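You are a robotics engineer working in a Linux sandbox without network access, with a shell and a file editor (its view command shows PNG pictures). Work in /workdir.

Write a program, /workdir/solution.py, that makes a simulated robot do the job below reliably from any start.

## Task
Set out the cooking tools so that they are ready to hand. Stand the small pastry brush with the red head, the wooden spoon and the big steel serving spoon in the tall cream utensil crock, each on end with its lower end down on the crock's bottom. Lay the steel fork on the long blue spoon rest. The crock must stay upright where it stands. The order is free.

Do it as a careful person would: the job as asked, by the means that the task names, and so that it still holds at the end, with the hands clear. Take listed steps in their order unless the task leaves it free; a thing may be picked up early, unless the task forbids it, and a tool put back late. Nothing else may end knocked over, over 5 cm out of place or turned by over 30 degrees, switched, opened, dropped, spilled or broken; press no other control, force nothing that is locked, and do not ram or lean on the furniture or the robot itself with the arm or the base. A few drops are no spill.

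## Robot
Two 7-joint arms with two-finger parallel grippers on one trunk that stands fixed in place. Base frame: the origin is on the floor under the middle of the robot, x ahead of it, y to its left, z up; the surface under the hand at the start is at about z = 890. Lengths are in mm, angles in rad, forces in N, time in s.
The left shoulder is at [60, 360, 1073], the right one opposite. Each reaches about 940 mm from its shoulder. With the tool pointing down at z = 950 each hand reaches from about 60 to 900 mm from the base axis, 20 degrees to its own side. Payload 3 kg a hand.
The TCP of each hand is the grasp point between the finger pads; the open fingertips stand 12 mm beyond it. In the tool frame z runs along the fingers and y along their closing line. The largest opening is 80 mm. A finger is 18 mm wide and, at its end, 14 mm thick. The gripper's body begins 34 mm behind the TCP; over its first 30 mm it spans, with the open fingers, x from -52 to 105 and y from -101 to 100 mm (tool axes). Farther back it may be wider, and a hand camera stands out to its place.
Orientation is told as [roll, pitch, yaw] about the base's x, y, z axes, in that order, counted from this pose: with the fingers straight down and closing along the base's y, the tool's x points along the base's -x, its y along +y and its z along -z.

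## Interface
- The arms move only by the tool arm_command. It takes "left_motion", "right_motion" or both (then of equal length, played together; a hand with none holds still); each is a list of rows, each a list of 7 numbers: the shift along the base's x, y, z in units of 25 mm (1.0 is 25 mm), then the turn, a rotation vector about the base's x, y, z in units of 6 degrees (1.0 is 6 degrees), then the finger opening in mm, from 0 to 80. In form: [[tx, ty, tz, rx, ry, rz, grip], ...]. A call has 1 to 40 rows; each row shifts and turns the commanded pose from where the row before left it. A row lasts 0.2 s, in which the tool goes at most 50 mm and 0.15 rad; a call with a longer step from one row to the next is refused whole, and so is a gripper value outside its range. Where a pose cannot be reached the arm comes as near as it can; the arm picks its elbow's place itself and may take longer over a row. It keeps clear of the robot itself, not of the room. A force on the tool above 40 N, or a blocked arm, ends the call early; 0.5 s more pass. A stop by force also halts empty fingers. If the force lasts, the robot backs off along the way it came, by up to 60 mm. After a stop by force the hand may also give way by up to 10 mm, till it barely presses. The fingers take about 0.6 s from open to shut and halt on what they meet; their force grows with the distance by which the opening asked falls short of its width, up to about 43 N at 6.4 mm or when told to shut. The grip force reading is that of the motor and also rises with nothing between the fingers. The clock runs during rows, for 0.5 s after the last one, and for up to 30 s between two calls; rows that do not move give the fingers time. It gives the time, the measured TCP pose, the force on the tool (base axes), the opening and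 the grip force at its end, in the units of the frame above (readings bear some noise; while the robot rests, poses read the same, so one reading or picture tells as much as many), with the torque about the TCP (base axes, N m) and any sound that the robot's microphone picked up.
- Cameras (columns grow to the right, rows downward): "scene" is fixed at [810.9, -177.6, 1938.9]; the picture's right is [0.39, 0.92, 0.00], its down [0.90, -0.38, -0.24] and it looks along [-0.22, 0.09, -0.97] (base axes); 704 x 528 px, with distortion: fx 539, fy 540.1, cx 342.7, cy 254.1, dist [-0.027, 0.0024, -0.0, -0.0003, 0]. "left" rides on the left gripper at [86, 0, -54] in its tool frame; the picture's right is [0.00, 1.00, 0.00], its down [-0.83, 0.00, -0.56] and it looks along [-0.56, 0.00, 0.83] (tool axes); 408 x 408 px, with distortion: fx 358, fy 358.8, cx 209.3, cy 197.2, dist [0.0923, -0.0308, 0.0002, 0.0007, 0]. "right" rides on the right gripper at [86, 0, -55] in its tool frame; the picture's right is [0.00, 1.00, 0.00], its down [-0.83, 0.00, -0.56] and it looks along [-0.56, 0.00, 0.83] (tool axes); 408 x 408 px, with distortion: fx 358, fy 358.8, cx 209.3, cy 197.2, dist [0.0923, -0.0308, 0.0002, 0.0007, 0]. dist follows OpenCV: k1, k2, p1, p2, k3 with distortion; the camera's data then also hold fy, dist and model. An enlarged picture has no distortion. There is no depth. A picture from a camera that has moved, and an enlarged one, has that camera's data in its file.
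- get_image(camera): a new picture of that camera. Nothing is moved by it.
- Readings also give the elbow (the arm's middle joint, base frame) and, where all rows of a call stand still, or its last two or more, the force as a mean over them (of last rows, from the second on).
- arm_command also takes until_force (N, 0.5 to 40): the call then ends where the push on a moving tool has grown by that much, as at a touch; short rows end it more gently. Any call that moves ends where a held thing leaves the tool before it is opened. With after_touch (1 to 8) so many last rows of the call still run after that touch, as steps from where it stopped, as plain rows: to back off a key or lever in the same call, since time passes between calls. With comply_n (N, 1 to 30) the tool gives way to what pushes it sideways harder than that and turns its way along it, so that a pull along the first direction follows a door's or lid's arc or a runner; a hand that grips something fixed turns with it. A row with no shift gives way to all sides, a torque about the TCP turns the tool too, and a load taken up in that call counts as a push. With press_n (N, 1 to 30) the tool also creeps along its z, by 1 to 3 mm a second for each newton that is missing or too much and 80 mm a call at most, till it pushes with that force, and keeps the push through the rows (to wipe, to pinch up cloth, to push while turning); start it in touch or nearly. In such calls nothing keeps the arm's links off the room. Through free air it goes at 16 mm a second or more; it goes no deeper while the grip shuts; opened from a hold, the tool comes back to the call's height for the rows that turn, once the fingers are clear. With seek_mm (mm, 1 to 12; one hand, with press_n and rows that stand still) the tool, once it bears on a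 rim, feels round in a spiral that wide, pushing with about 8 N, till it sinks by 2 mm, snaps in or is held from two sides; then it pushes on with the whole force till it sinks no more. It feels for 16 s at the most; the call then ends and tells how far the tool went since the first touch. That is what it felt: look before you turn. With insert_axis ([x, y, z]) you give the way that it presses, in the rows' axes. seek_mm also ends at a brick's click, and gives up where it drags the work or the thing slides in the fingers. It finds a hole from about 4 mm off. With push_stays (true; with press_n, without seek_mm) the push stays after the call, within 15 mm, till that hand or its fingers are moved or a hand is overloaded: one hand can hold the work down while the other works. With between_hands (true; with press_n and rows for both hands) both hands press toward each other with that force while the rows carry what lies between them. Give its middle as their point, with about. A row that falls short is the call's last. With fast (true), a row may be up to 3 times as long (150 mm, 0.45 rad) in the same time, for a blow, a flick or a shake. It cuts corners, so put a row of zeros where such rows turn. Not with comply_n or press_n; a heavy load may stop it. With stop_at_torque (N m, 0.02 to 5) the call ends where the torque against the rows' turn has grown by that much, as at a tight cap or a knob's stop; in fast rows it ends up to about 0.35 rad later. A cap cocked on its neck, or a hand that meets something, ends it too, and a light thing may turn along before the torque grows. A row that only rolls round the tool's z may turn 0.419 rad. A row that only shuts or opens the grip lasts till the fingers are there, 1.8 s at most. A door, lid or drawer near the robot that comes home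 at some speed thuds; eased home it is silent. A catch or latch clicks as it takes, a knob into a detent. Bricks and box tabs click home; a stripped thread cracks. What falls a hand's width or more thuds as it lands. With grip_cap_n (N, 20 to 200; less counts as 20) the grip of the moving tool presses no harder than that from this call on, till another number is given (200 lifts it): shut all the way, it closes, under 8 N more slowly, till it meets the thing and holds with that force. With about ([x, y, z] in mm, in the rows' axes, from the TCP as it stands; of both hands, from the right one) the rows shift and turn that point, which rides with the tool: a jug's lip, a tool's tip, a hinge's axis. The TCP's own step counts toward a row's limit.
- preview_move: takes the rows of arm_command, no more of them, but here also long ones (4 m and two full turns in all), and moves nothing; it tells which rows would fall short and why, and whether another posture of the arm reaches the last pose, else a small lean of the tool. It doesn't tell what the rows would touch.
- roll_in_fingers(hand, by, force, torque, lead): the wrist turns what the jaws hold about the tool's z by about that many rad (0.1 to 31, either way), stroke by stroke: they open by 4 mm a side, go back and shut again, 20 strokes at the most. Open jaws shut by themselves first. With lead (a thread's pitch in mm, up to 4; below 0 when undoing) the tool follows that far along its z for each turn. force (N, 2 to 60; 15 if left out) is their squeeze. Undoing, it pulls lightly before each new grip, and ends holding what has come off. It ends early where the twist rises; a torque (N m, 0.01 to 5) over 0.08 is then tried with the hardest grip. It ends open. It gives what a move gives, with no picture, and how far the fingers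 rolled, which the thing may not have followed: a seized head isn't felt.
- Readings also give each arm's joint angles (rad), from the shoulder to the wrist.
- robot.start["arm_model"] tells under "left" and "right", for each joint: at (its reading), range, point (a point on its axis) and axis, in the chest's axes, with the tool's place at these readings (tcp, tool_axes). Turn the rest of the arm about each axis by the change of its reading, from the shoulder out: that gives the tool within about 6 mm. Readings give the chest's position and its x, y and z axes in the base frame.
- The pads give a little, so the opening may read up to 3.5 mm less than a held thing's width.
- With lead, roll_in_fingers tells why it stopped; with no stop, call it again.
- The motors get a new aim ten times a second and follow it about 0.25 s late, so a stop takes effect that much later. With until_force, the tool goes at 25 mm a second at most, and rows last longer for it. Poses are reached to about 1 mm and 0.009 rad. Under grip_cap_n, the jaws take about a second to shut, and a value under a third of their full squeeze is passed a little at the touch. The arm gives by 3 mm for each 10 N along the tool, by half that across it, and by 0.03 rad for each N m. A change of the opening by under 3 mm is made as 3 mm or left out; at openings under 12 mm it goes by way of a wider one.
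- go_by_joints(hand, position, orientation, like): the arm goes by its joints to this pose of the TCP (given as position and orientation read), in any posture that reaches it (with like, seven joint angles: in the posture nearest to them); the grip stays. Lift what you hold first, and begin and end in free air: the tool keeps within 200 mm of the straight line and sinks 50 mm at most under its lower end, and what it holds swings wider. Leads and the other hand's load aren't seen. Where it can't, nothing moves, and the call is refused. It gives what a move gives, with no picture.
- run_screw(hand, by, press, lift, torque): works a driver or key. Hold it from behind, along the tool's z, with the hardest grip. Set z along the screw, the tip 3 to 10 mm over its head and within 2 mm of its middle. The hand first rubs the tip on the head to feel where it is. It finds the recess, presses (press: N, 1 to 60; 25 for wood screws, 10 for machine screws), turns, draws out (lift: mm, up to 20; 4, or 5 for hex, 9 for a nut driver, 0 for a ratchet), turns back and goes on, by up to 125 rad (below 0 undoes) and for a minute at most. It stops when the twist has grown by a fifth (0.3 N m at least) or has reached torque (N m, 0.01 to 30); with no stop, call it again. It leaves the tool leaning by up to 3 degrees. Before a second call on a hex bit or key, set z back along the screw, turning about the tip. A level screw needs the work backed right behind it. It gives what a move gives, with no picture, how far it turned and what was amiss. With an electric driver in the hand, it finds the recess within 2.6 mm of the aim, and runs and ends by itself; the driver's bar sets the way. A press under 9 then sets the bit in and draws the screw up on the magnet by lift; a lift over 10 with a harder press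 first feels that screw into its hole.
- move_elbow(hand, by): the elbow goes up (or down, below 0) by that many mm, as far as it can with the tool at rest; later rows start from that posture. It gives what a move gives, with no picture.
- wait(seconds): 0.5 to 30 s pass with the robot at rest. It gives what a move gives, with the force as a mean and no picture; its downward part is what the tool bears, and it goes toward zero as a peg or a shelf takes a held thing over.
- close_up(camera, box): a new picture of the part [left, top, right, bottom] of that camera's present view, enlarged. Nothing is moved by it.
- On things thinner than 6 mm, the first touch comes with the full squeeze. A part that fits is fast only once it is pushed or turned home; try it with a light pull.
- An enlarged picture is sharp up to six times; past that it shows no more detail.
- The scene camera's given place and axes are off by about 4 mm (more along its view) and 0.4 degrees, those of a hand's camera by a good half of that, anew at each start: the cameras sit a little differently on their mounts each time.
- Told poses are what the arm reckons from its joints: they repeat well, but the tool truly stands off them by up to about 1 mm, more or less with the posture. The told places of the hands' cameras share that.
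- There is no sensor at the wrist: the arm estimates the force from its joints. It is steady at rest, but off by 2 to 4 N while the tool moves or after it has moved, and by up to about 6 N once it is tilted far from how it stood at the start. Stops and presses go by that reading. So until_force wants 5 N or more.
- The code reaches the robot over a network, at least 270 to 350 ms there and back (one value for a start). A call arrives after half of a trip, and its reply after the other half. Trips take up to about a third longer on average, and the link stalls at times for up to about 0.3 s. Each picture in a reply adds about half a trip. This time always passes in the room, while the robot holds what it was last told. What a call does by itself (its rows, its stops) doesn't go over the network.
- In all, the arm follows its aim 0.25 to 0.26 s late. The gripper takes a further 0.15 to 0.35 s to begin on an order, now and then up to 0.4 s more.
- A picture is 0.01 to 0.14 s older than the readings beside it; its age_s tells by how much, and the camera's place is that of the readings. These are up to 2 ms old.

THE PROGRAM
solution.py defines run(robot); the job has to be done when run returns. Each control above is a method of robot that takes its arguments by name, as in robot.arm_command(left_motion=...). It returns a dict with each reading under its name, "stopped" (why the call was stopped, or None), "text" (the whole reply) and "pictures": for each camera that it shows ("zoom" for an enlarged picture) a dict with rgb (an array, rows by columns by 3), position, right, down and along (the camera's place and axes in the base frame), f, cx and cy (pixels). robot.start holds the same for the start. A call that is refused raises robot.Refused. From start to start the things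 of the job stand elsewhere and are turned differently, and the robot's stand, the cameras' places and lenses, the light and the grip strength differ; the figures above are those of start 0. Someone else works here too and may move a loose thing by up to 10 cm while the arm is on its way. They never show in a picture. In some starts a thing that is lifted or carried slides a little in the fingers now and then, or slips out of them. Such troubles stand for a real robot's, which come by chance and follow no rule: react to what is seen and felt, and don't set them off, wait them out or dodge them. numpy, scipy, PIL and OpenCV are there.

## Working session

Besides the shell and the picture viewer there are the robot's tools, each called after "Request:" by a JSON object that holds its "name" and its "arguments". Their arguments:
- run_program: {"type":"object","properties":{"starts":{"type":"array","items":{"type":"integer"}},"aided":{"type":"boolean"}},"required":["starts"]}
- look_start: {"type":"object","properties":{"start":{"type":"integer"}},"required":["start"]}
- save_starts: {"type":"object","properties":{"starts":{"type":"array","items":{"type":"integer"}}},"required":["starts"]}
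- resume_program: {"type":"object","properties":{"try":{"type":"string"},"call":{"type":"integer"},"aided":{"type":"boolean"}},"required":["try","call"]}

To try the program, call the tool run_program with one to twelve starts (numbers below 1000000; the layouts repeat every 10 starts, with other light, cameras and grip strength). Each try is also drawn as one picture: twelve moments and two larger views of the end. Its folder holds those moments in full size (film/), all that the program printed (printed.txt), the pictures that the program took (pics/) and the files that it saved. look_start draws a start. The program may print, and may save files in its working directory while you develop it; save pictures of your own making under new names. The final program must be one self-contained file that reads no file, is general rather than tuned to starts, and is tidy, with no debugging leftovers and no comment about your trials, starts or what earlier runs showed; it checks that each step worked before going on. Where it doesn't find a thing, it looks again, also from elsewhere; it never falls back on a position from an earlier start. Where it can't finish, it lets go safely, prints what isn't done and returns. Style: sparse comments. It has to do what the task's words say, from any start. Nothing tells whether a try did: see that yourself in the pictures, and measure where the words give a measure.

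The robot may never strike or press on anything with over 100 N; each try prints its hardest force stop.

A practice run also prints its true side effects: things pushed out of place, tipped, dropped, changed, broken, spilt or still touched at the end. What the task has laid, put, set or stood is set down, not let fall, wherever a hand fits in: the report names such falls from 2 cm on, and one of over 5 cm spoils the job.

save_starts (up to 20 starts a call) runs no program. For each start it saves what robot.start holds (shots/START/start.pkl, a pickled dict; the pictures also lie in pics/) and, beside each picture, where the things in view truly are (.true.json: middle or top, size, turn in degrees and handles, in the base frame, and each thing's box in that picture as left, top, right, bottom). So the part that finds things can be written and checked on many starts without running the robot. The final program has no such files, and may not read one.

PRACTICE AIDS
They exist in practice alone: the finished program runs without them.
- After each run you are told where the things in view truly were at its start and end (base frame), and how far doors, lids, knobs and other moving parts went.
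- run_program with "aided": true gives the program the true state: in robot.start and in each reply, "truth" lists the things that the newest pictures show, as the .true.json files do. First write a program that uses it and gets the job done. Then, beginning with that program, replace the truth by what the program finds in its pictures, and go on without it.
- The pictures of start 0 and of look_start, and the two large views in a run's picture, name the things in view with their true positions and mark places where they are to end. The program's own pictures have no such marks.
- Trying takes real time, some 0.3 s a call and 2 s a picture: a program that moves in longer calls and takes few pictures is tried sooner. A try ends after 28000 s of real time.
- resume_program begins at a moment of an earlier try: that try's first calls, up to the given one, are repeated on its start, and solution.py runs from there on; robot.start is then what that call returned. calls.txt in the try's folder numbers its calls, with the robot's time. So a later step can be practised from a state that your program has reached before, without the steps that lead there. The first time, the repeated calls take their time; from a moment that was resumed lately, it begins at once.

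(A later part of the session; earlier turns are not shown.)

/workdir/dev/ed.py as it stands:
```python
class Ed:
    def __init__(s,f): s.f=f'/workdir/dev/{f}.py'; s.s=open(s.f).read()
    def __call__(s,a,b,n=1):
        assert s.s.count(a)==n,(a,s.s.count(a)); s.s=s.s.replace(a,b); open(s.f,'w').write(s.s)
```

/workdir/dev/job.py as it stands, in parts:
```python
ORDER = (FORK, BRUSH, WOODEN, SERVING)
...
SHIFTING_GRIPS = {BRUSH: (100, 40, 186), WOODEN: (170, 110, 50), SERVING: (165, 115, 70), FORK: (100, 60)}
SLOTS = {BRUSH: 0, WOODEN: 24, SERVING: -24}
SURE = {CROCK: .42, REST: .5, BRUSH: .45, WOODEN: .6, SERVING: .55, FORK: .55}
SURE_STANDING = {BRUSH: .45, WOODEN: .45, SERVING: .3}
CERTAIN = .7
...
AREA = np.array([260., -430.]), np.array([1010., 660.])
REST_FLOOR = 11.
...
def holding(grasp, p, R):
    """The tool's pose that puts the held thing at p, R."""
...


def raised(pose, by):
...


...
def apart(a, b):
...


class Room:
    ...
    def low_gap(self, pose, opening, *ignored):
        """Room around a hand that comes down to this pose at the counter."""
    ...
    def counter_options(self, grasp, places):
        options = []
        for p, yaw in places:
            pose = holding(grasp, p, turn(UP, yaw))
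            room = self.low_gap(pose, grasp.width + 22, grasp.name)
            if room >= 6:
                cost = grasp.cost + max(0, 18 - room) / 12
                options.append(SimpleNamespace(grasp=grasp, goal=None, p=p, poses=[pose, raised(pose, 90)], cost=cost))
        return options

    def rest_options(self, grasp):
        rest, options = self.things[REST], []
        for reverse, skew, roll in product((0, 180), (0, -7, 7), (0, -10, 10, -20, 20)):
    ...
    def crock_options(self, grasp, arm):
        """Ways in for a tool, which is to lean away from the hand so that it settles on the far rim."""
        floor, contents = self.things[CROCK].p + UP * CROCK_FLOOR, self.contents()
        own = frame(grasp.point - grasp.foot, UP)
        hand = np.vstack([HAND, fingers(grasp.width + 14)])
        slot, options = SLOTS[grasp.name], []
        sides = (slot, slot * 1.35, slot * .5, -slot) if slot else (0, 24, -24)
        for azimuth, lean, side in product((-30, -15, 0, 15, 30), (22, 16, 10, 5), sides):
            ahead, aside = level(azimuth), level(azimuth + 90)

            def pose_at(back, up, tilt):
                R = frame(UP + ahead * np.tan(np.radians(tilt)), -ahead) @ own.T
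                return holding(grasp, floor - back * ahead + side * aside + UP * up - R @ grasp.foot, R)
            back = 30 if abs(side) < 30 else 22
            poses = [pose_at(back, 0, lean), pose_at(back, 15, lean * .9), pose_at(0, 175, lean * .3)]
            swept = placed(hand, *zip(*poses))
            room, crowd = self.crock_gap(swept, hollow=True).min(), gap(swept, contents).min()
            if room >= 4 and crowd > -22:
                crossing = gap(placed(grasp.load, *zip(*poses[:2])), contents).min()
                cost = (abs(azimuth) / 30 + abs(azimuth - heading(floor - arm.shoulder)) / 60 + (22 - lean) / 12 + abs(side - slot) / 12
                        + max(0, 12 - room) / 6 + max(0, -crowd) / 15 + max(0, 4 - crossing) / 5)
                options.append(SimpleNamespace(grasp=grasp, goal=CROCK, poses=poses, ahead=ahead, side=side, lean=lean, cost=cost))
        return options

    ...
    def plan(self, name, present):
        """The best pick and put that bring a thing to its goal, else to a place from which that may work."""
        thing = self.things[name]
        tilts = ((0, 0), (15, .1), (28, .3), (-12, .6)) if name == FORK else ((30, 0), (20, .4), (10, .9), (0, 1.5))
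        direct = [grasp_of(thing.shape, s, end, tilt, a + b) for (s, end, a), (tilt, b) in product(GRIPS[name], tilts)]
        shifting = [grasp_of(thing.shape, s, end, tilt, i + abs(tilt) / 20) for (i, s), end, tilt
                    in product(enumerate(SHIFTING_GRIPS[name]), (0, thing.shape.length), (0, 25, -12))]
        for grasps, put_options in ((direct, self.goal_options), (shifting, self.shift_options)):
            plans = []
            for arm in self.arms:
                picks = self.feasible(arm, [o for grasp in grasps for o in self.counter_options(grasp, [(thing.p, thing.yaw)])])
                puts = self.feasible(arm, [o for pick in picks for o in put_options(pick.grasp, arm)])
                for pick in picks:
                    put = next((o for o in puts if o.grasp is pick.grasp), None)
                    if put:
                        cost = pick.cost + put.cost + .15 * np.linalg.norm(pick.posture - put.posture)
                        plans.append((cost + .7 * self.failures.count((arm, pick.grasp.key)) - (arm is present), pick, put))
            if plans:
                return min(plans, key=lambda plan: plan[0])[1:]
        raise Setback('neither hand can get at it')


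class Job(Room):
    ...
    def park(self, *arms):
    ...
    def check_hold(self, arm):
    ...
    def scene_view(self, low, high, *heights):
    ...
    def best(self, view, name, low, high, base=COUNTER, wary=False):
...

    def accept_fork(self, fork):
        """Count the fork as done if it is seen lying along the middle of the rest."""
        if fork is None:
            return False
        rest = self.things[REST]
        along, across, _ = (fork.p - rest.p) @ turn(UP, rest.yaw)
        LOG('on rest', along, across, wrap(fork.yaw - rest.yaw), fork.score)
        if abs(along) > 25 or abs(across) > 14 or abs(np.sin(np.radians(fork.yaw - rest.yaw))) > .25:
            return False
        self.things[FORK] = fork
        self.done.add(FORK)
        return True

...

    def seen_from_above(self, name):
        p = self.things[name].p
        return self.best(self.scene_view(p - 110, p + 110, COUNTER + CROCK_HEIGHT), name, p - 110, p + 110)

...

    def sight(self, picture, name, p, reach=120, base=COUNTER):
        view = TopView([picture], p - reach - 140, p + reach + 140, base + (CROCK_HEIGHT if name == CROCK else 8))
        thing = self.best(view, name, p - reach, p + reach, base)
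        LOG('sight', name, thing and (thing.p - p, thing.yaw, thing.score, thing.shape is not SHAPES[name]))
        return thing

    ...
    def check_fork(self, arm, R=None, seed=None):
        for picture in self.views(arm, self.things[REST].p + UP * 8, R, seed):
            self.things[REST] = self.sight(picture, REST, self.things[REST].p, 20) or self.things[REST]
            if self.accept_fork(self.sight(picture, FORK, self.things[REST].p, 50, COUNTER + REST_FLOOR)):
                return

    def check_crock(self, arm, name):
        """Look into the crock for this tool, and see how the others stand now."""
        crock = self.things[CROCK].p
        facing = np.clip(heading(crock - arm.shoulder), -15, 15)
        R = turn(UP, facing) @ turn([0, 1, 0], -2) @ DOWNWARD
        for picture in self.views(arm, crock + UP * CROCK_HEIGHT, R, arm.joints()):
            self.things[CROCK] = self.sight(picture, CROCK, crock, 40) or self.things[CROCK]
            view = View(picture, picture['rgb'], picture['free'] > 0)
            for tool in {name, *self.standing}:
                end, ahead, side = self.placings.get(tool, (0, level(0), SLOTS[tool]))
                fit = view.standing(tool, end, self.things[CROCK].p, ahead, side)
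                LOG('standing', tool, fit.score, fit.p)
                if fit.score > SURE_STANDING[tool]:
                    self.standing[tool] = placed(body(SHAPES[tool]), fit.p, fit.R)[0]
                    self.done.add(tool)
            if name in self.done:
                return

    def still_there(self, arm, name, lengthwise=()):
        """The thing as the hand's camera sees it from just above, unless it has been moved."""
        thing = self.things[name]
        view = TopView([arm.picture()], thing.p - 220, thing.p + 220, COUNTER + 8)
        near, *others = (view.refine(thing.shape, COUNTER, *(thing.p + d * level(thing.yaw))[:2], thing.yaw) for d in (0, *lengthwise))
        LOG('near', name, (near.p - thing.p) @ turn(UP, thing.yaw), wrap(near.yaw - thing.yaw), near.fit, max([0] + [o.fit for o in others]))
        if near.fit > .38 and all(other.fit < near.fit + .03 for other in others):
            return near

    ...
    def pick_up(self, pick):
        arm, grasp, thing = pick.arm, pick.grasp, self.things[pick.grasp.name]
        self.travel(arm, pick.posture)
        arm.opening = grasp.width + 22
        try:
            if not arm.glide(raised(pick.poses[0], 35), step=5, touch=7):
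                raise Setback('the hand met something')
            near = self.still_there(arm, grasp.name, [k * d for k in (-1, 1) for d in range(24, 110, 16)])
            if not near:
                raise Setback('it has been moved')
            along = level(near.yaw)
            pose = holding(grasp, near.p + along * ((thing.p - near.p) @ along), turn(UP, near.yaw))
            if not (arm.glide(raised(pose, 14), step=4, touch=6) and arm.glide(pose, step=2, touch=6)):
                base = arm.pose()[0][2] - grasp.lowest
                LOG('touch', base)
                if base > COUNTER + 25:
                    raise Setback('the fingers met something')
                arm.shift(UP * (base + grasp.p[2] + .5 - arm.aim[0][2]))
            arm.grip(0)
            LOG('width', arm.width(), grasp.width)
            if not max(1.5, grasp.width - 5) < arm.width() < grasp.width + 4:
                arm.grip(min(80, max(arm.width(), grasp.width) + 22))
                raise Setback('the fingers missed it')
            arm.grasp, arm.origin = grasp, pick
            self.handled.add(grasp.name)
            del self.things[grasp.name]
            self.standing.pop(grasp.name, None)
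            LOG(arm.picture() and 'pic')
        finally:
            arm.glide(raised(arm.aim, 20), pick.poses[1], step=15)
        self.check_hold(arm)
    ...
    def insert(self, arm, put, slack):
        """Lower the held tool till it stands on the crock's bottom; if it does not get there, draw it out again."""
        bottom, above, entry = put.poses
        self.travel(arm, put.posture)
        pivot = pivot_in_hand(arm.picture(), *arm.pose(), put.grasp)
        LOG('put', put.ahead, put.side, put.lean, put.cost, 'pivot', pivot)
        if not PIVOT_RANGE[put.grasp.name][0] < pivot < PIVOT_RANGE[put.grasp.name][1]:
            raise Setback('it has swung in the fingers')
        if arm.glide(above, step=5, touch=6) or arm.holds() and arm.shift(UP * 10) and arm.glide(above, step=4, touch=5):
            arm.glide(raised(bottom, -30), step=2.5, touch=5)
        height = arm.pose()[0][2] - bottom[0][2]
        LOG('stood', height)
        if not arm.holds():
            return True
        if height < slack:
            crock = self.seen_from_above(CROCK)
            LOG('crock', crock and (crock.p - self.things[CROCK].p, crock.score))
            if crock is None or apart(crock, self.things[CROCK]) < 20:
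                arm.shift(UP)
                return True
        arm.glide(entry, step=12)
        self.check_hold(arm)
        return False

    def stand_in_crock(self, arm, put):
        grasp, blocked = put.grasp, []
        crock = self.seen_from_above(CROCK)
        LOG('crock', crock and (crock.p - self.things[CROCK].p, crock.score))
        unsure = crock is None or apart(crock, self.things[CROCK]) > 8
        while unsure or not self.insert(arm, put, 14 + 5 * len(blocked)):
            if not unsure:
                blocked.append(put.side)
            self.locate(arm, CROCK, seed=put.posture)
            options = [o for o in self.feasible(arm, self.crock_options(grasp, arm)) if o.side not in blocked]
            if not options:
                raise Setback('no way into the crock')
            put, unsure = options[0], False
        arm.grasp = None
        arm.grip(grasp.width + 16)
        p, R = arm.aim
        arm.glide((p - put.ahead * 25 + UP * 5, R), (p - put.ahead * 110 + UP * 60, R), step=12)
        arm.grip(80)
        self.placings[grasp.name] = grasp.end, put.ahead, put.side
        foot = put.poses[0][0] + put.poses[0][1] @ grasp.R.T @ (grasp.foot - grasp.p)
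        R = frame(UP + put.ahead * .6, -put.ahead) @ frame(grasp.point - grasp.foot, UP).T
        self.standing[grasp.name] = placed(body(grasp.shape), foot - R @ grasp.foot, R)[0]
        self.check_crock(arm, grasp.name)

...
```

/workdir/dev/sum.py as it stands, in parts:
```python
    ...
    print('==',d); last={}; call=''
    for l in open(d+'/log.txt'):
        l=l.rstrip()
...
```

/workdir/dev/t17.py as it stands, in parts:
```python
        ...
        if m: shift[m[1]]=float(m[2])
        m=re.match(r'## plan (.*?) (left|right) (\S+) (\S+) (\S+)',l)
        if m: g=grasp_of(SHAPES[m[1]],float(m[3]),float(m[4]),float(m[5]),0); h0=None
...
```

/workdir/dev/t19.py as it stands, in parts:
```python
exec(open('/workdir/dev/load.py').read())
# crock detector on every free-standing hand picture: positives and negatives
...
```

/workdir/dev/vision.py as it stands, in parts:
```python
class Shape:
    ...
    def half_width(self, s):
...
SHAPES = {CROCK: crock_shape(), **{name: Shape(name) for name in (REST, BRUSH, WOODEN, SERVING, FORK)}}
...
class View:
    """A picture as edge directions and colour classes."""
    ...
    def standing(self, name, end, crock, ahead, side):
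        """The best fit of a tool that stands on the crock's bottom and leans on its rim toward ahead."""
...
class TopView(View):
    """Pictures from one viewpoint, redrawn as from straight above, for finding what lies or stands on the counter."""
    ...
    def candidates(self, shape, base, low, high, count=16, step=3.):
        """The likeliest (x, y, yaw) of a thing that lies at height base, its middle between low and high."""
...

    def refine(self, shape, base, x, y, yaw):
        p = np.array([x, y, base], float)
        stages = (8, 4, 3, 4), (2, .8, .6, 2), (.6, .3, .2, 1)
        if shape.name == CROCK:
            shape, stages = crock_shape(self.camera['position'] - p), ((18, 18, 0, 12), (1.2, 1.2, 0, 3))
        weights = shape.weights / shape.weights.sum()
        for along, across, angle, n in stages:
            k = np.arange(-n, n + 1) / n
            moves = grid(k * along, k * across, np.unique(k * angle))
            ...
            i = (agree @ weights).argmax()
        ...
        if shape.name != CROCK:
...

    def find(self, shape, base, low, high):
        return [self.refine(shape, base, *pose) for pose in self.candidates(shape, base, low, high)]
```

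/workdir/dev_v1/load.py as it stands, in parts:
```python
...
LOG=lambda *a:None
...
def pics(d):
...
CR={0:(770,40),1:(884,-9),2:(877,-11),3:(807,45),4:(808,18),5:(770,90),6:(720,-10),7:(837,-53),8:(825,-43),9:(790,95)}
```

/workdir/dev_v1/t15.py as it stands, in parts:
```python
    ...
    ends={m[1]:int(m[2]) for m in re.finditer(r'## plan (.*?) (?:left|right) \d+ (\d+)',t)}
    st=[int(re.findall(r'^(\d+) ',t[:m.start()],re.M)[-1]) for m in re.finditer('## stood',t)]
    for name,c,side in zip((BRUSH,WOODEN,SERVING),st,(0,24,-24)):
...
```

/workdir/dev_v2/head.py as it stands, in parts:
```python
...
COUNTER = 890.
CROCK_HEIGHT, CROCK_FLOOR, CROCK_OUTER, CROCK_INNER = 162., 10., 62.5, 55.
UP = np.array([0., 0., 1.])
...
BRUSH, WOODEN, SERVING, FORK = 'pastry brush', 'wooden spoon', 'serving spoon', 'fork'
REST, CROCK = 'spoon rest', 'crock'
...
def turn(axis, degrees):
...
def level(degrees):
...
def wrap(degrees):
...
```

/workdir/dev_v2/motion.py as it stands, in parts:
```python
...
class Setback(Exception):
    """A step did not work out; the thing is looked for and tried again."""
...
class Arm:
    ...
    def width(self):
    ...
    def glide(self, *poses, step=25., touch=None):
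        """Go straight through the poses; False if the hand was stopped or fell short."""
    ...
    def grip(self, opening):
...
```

```bash
cd /workdir && python3 - <<'E'
exec(open('/workdir/dev/ed.py').read())
j=Ed('job')
j("SLOTS = {BRUSH: 0, WOODEN: 24, SERVING: -24}\n","SLOTS = {BRUSH: 0, WOODEN: 24, SERVING: -24}\nLEANS = {BRUSH: (22, 16), WOODEN: (22, 16, 11), SERVING: (22, 16, 11, 6)}\n")
j("(22, 16, 10, 5), sides)","LEANS[grasp.name], sides)")
j("""        for p, yaw in places:
            pose = holding(grasp, p, turn(UP, yaw))
            room = self.low_gap(pose, grasp.width + 22, grasp.name)
            if room >= 6:
                cost = grasp.cost + max(0, 18 - room) / 12
                options.append(SimpleNamespace(grasp=grasp, goal=None, p=p, poses=[pose, raised(pose, 90)], cost=cost))
        return options
""","""        for p, yaw in places:
            pose, on_rest = holding(grasp, p, turn(UP, yaw)), p[2] > COUNTER
            for spare in (10,) if on_rest else (22, 11):
                room = self.low_gap(pose, grasp.width + spare, grasp.name, *[REST] * int(on_rest))
                if room >= 6:
                    options.append(SimpleNamespace(grasp=grasp, goal=None, p=p, poses=[pose, raised(pose, 90)], opening=grasp.width + spare,
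                                                   cost=grasp.cost + max(0, 18 - room) / 12 + (spare < 22)))
                    break
        return options
""")
j(".7 * self.failures.count((arm, pick.grasp.key))",".3 * self.failures.count((arm, pick.grasp.key)) ** 2")
a=j.s.index("    def accept_fork("); b=j.s.index("    def seen_from_above(")
j(j.s[a:b],'''    def note_fork(self, fork):
        """Keep a sighting of the fork that lies over the rest; it is done if it lies along the middle."""
        if fork is None:
            return False
        rest = self.things[REST]
        along, across, _ = (fork.p - rest.p) @ turn(UP, rest.yaw)
        LOG('on rest', along, across, wrap(fork.yaw - rest.yaw), fork.score)
        if abs(across) > rest.shape.half_width(rest.shape.length / 2 + along) - 4:
            return False
        self.things[FORK] = fork
        self.done.discard(FORK)
        if abs(along) < 25 and abs(across) < 14 and abs(np.sin(np.radians(fork.yaw - rest.yaw))) < .25:
            self.done.add(FORK)
        return True

    def survey(self):
        """Find everything with the scene camera; a tool that is seen lying about is not done."""
        self.park(*self.arms)
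        view = self.scene_view(*AREA, COUNTER + 8, COUNTER + CROCK_HEIGHT)
        for name in ORDER:
            self.things.pop(name, None)
        for name in SHAPES:
            if name == FORK and name in self.handled:
                rest = self.things[REST].p
                if self.note_fork(self.best(view, name, rest - 60, rest + 60, COUNTER + REST_FLOOR)):
                    continue
            thing, known = self.best(view, name, *AREA, wary=True), self.things.get(name)
            LOG('survey', name, thing and (thing.p, thing.yaw, thing.score))
            if thing and not (known and apart(thing, known) < 20):
                self.things[name] = thing
                self.done.discard(name)

''')
j("if self.accept_fork(self.sight(picture, FORK, self.things[REST].p, 50, COUNTER + REST_FLOOR)):","if self.note_fork(self.sight(picture, FORK, self.things[REST].p + UP * REST_FLOOR, 60)):")
j("""    def sight(self, picture, name, p, reach=120, base=COUNTER):
        view = TopView([picture], p - reach - 140, p + reach + 140, base + (CROCK_HEIGHT if name == CROCK else 8))
        thing = self.best(view, name, p - reach, p + reach, base)
""","""    def sight(self, picture, name, p, reach=120):
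        view = TopView([picture], p - reach - 140, p + reach + 140, p[2] + (CROCK_HEIGHT if name == CROCK else 8))
        thing = self.best(view, name, p - reach, p + reach, p[2])
""")
j("""thing.p + 220, COUNTER + 8)
        near, *others = (view.refine(thing.shape, COUNTER, *(thing.p + d * level(thing.yaw))[:2], thing.yaw) for d in (0, *lengthwise))
""","""thing.p + 220, thing.p[2] + 8)
        near, *others = (view.refine(thing.shape, thing.p + d * level(thing.yaw), thing.yaw) for d in (0, *lengthwise))
""")
j("arm.opening = grasp.width + 22","arm.opening = pick.opening")
j("if base > COUNTER + 25:","if base > thing.p[2] + 22:")
j("""            if not max(1.5, grasp.width - 5) < arm.width() < grasp.width + 4:
                arm.grip(min(80, max(arm.width(), grasp.width) + 22))
""","""            if not max(1.5, grasp.width - 4.5) < arm.width() < grasp.width + 3:
                arm.grip(max(pick.opening, min(80, arm.width() + 8)))
""")
j("raised(bottom, -30)","raised(bottom, -16)")
j("""        if height < slack:
""","""        if -14 < height < slack:
""")
j("""        arm.glide(entry, step=12)
        self.check_hold(arm)
        return False
""","""        arm.glide(entry, step=12)
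        self.check_hold(arm)
        if height <= -14:
            raise Setback('it does not reach the bottom')
        return False
""")
j("""        arm.glide((p - put.ahead * 25 + UP * 5, R), (p - put.ahead * 110 + UP * 60, R), step=12)
        arm.grip(80)
""","""        arm.glide((p - put.ahead * 28 + UP * 4, R), step=10)
        arm.grip(80)
        arm.glide((p - put.ahead * 110 + UP * 60, R), step=15)
""")
j("""                fit = view.standing(tool, end, self.things[CROCK].p, ahead, side)
""","""                fit = view.standing(tool, end, self.things[CROCK].p, ahead, side)
                if fit.score < SURE_STANDING[tool]:
                    fits = [view.standing(tool, end, self.things[CROCK].p, level(a), 0) for a in range(0, 360, 60)]
                    fit = max(fits, key=lambda f: f.score)
                    LOG('all round', tool, [f.score for f in fits])
""")
v=Ed('vision')
v("""    def refine(self, shape, base, x, y, yaw):
        p = np.array([x, y, base], float)
""","""    def refine(self, shape, p, yaw):
""")
v("return [self.refine(shape, base, *pose) for pose in self.candidates(shape, base, low, high)]","return [self.refine(shape, np.array([x, y, base]), yaw) for x, y, yaw in self.candidates(shape, base, low, high)]")
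E
python3 dev/t2.py; cat > dev/t21.py <<'E'
exec(open('/workdir/dev/load.py').read())
import re
# standing fits all round: present vs absent
res={}
for d in sys.argv[1:]:
    P={p['call']:p for p in pics(d).values() if p['asked'] in('left','right')}; call=0; seen=set(); inside=set(); ends={}
    c=np.array([*CR[int(d[-1])],890.]); todo=[]
    for l in open(d+'/log.txt'):
        if l[0].isdigit(): call=int(l.split()[0])
        m=re.match(r'## plan (.*?) (left|right) (\S+) (\S+)',l)
        if m: ends[m[1]]=float(m[4]); cur=m[1]
        if l.startswith('## stood') and float(l.split()[2])<14: inside.add(cur)
        m=re.match(r'## sight crock \(\[(.*?)\]',l)
        if m and call in P and (not todo or len(inside)>len(todo[-1][1]) or d.endswith('41')): todo.append((call,set(inside),dict(ends)))
    for call,ins,en in todo:
        pic=P[call]['pic']; v=View(pic,pic['rgb'],np.ones((408,408),bool))
        t=max(TopView([pic],c-200,c+200,1052).find(SHAPES[CROCK],COUNTER,c-20,c+20),key=lambda t:t.score)
        for tool in (BRUSH,WOODEN,SERVING):
            if tool in ins and not d.endswith('41'): continue
            f=[v.standing(tool,en.get(tool,0),t.p,level(a),0).score for a in range(0,360,60)]
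            res.setdefault((tool,tool in ins),[]).append((round(float(max(f)),2),int(np.argmax(f))*60,d[-2:],call))
for k,v in res.items(): print(k,len(v),sorted(v)[::-1][:8])
E
python3 dev/t21.py runs/010_start41 runs/009_start2[02-5] & python3 dev/t21.py runs/009_start2[6-9] runs/009_start3*; wait
```

```text
0 | fork r (103, 196, 0) 0.2 0.5 | past l (186, 0, 30) 0.0 0.6 az0 s0 l22 | wood r (183, 0, 30) 0.0 1.0 az0 s24 l16 | serv l (172, 0, 30) 0.0 2.3 az0 s-24 l11 1.8s
1 | fork l (103, 0, 15) 0.1 0.0 | past l (186, 0, 20) 1.7 2.2 az-15 s0 l16 | wood l (183, 0, 20) 0.4 2.1 az-15 s24 l16 | serv l (172, 0, 20) 0.4 3.9 az-15 s-24 l6 2.0s
2 | fork r (103, 196, 15) 0.3 0.0 | past l (186, 0, 20) 0.4 2.0 az-15 s0 l16 | wood l (183, 0, 20) 0.4 1.9 az-15 s24 l16 | serv r (172, 0, 20) 0.4 2.8 az0 s-24 l6 2.0s
3 | fork r (103, 196, 0) 0.2 0.0 | past l (18, 208, 30) 6.0 0.4 az0 s0 l22 | wood l (183, 0, 30) 0.3 1.2 az-15 s24 l16 | serv l (172, 0, 30) 0.0 3.3 az0 s-32 l11 1.6s
4 | fork r (103, 0, 0) 0.0 0.1 | past r (186, 0, 30) 0.1 0.8 az0 s0 l22 | wood l (183, 0, 30) 0.1 1.0 az0 s24 l16 | serv l (172, 0, 30) 1.3 2.3 az0 s-24 l11 1.7s
5 | fork r (103, 196, 28) 0.5 1.5 | past r (186, 0, 30) 0.1 1.0 az15 s0 l22 | wood l (183, 0, 20) 0.4 1.0 az0 s24 l16 | serv l (172, 0, 30) 0.0 3.0 az0 s-24 l11 1.6s
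6 | fork r (103, 0, 0) 0.0 0.7 | past l (18, 208, 30) 6.0 0.5 az0 s0 l22 | wood l (183, 0, 20) 0.4 1.4 az-15 s24 l16 | serv l (172, 0, 30) 0.0 3.4 az0 s-32 l11 1.7s
7 | fork r (103, 0, 15) 0.1 0.0 | past r (186, 0, 30) 0.0 0.5 az0 s0 l22 | wood r (183, 0, 30) 0.0 0.9 az0 s24 l16 | serv l (172, 0, 20) 1.1 3.8 az0 s-24 l6 1.7s
8 | fork r (103, 0, 0) 0.0 0.1 | past l (186, 0, 30) 0.0 1.5 az-15 s0 l16 | wood r (183, 0, 30) 0.0 1.1 az0 s24 l16 | serv l (172, 0, 20) 0.4 2.8 az-15 s-24 l11 1.6s
9 | fork r (103, 196, 28) 0.5 3.3 | past l (18, 208, 30) 6.0 0.4 az0 s0 l22 | wood r (183, 0, 20) 0.4 2.4 az15 s32 l16 | serv l (172, 0, 30) 0.0 3.2 az0 s-32 l11 1.6s
('pastry brush', False) 5 [(0.16, 180, '29', 15), (0.14, 180, '39', 20), (0.12, 180, '28', 16), (0.04, 240, '26', 20), (0.03, 120, '33', 16)]
('wooden spoon', False) 11 [(0.35, 180, '28', 77), (0.34, 180, '27', 65), (0.32, 180, '33', 81), (0.3, 0, '39', 93), (0.3, 0, '29', 78), (0.29, 0, '26', 118), (0.06, 180, '39', 20), (0.06, 180, '29', 15)]
('serving spoon', False) 15 [(0.42, 180, '39', 93), (0.42, 0, '33', 105), (0.41, 180, '26', 166), (0.4, 180, '26', 118), (0.4, 60, '29', 104), (0.4, 0, '27', 90), (0.36, 0, '27', 65), (0.35, 0, '29', 78)]
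('pastry brush', False) 6 [(0.04, 120, '25', 20), (0.03, 240, '41', 17), (0.03, 240, '24', 20), (0.03, 240, '20', 16), (0.03, 180, '22', 17), (0.03, 120, '23', 14)]
('wooden spoon', False) 18 [(0.44, 180, '25', 138), (0.38, 180, '24', 68), (0.38, 180, '22', 63), (0.31, 180, '23', 78), (0.25, 180, '20', 66), (0.24, 180, '41', 160), (0.22, 180, '41', 149), (0.21, 180, '41', 224)]
('serving spoon', False) 22 [(0.41, 0, '22', 103), (0.39, 0, '23', 102), (0.38, 0, '25', 163), (0.38, 0, '24', 92), (0.37, 120, '25', 138), (0.34, 240, '20', 93), (0.34, 180, '23', 14), (0.33, 180, '41', 160)]
('pastry brush', True) 7 [(0.3, 0, '41', 160), (0.28, 240, '41', 275), (0.26, 0, '41', 147), (0.25, 240, '41', 332), (0.24, 0, '41', 149), (0.21, 0, '41', 162), (0.18, 300, '41', 224)]
('serving spoon', True) 1 [(0.45, 0, '41', 332)]
```

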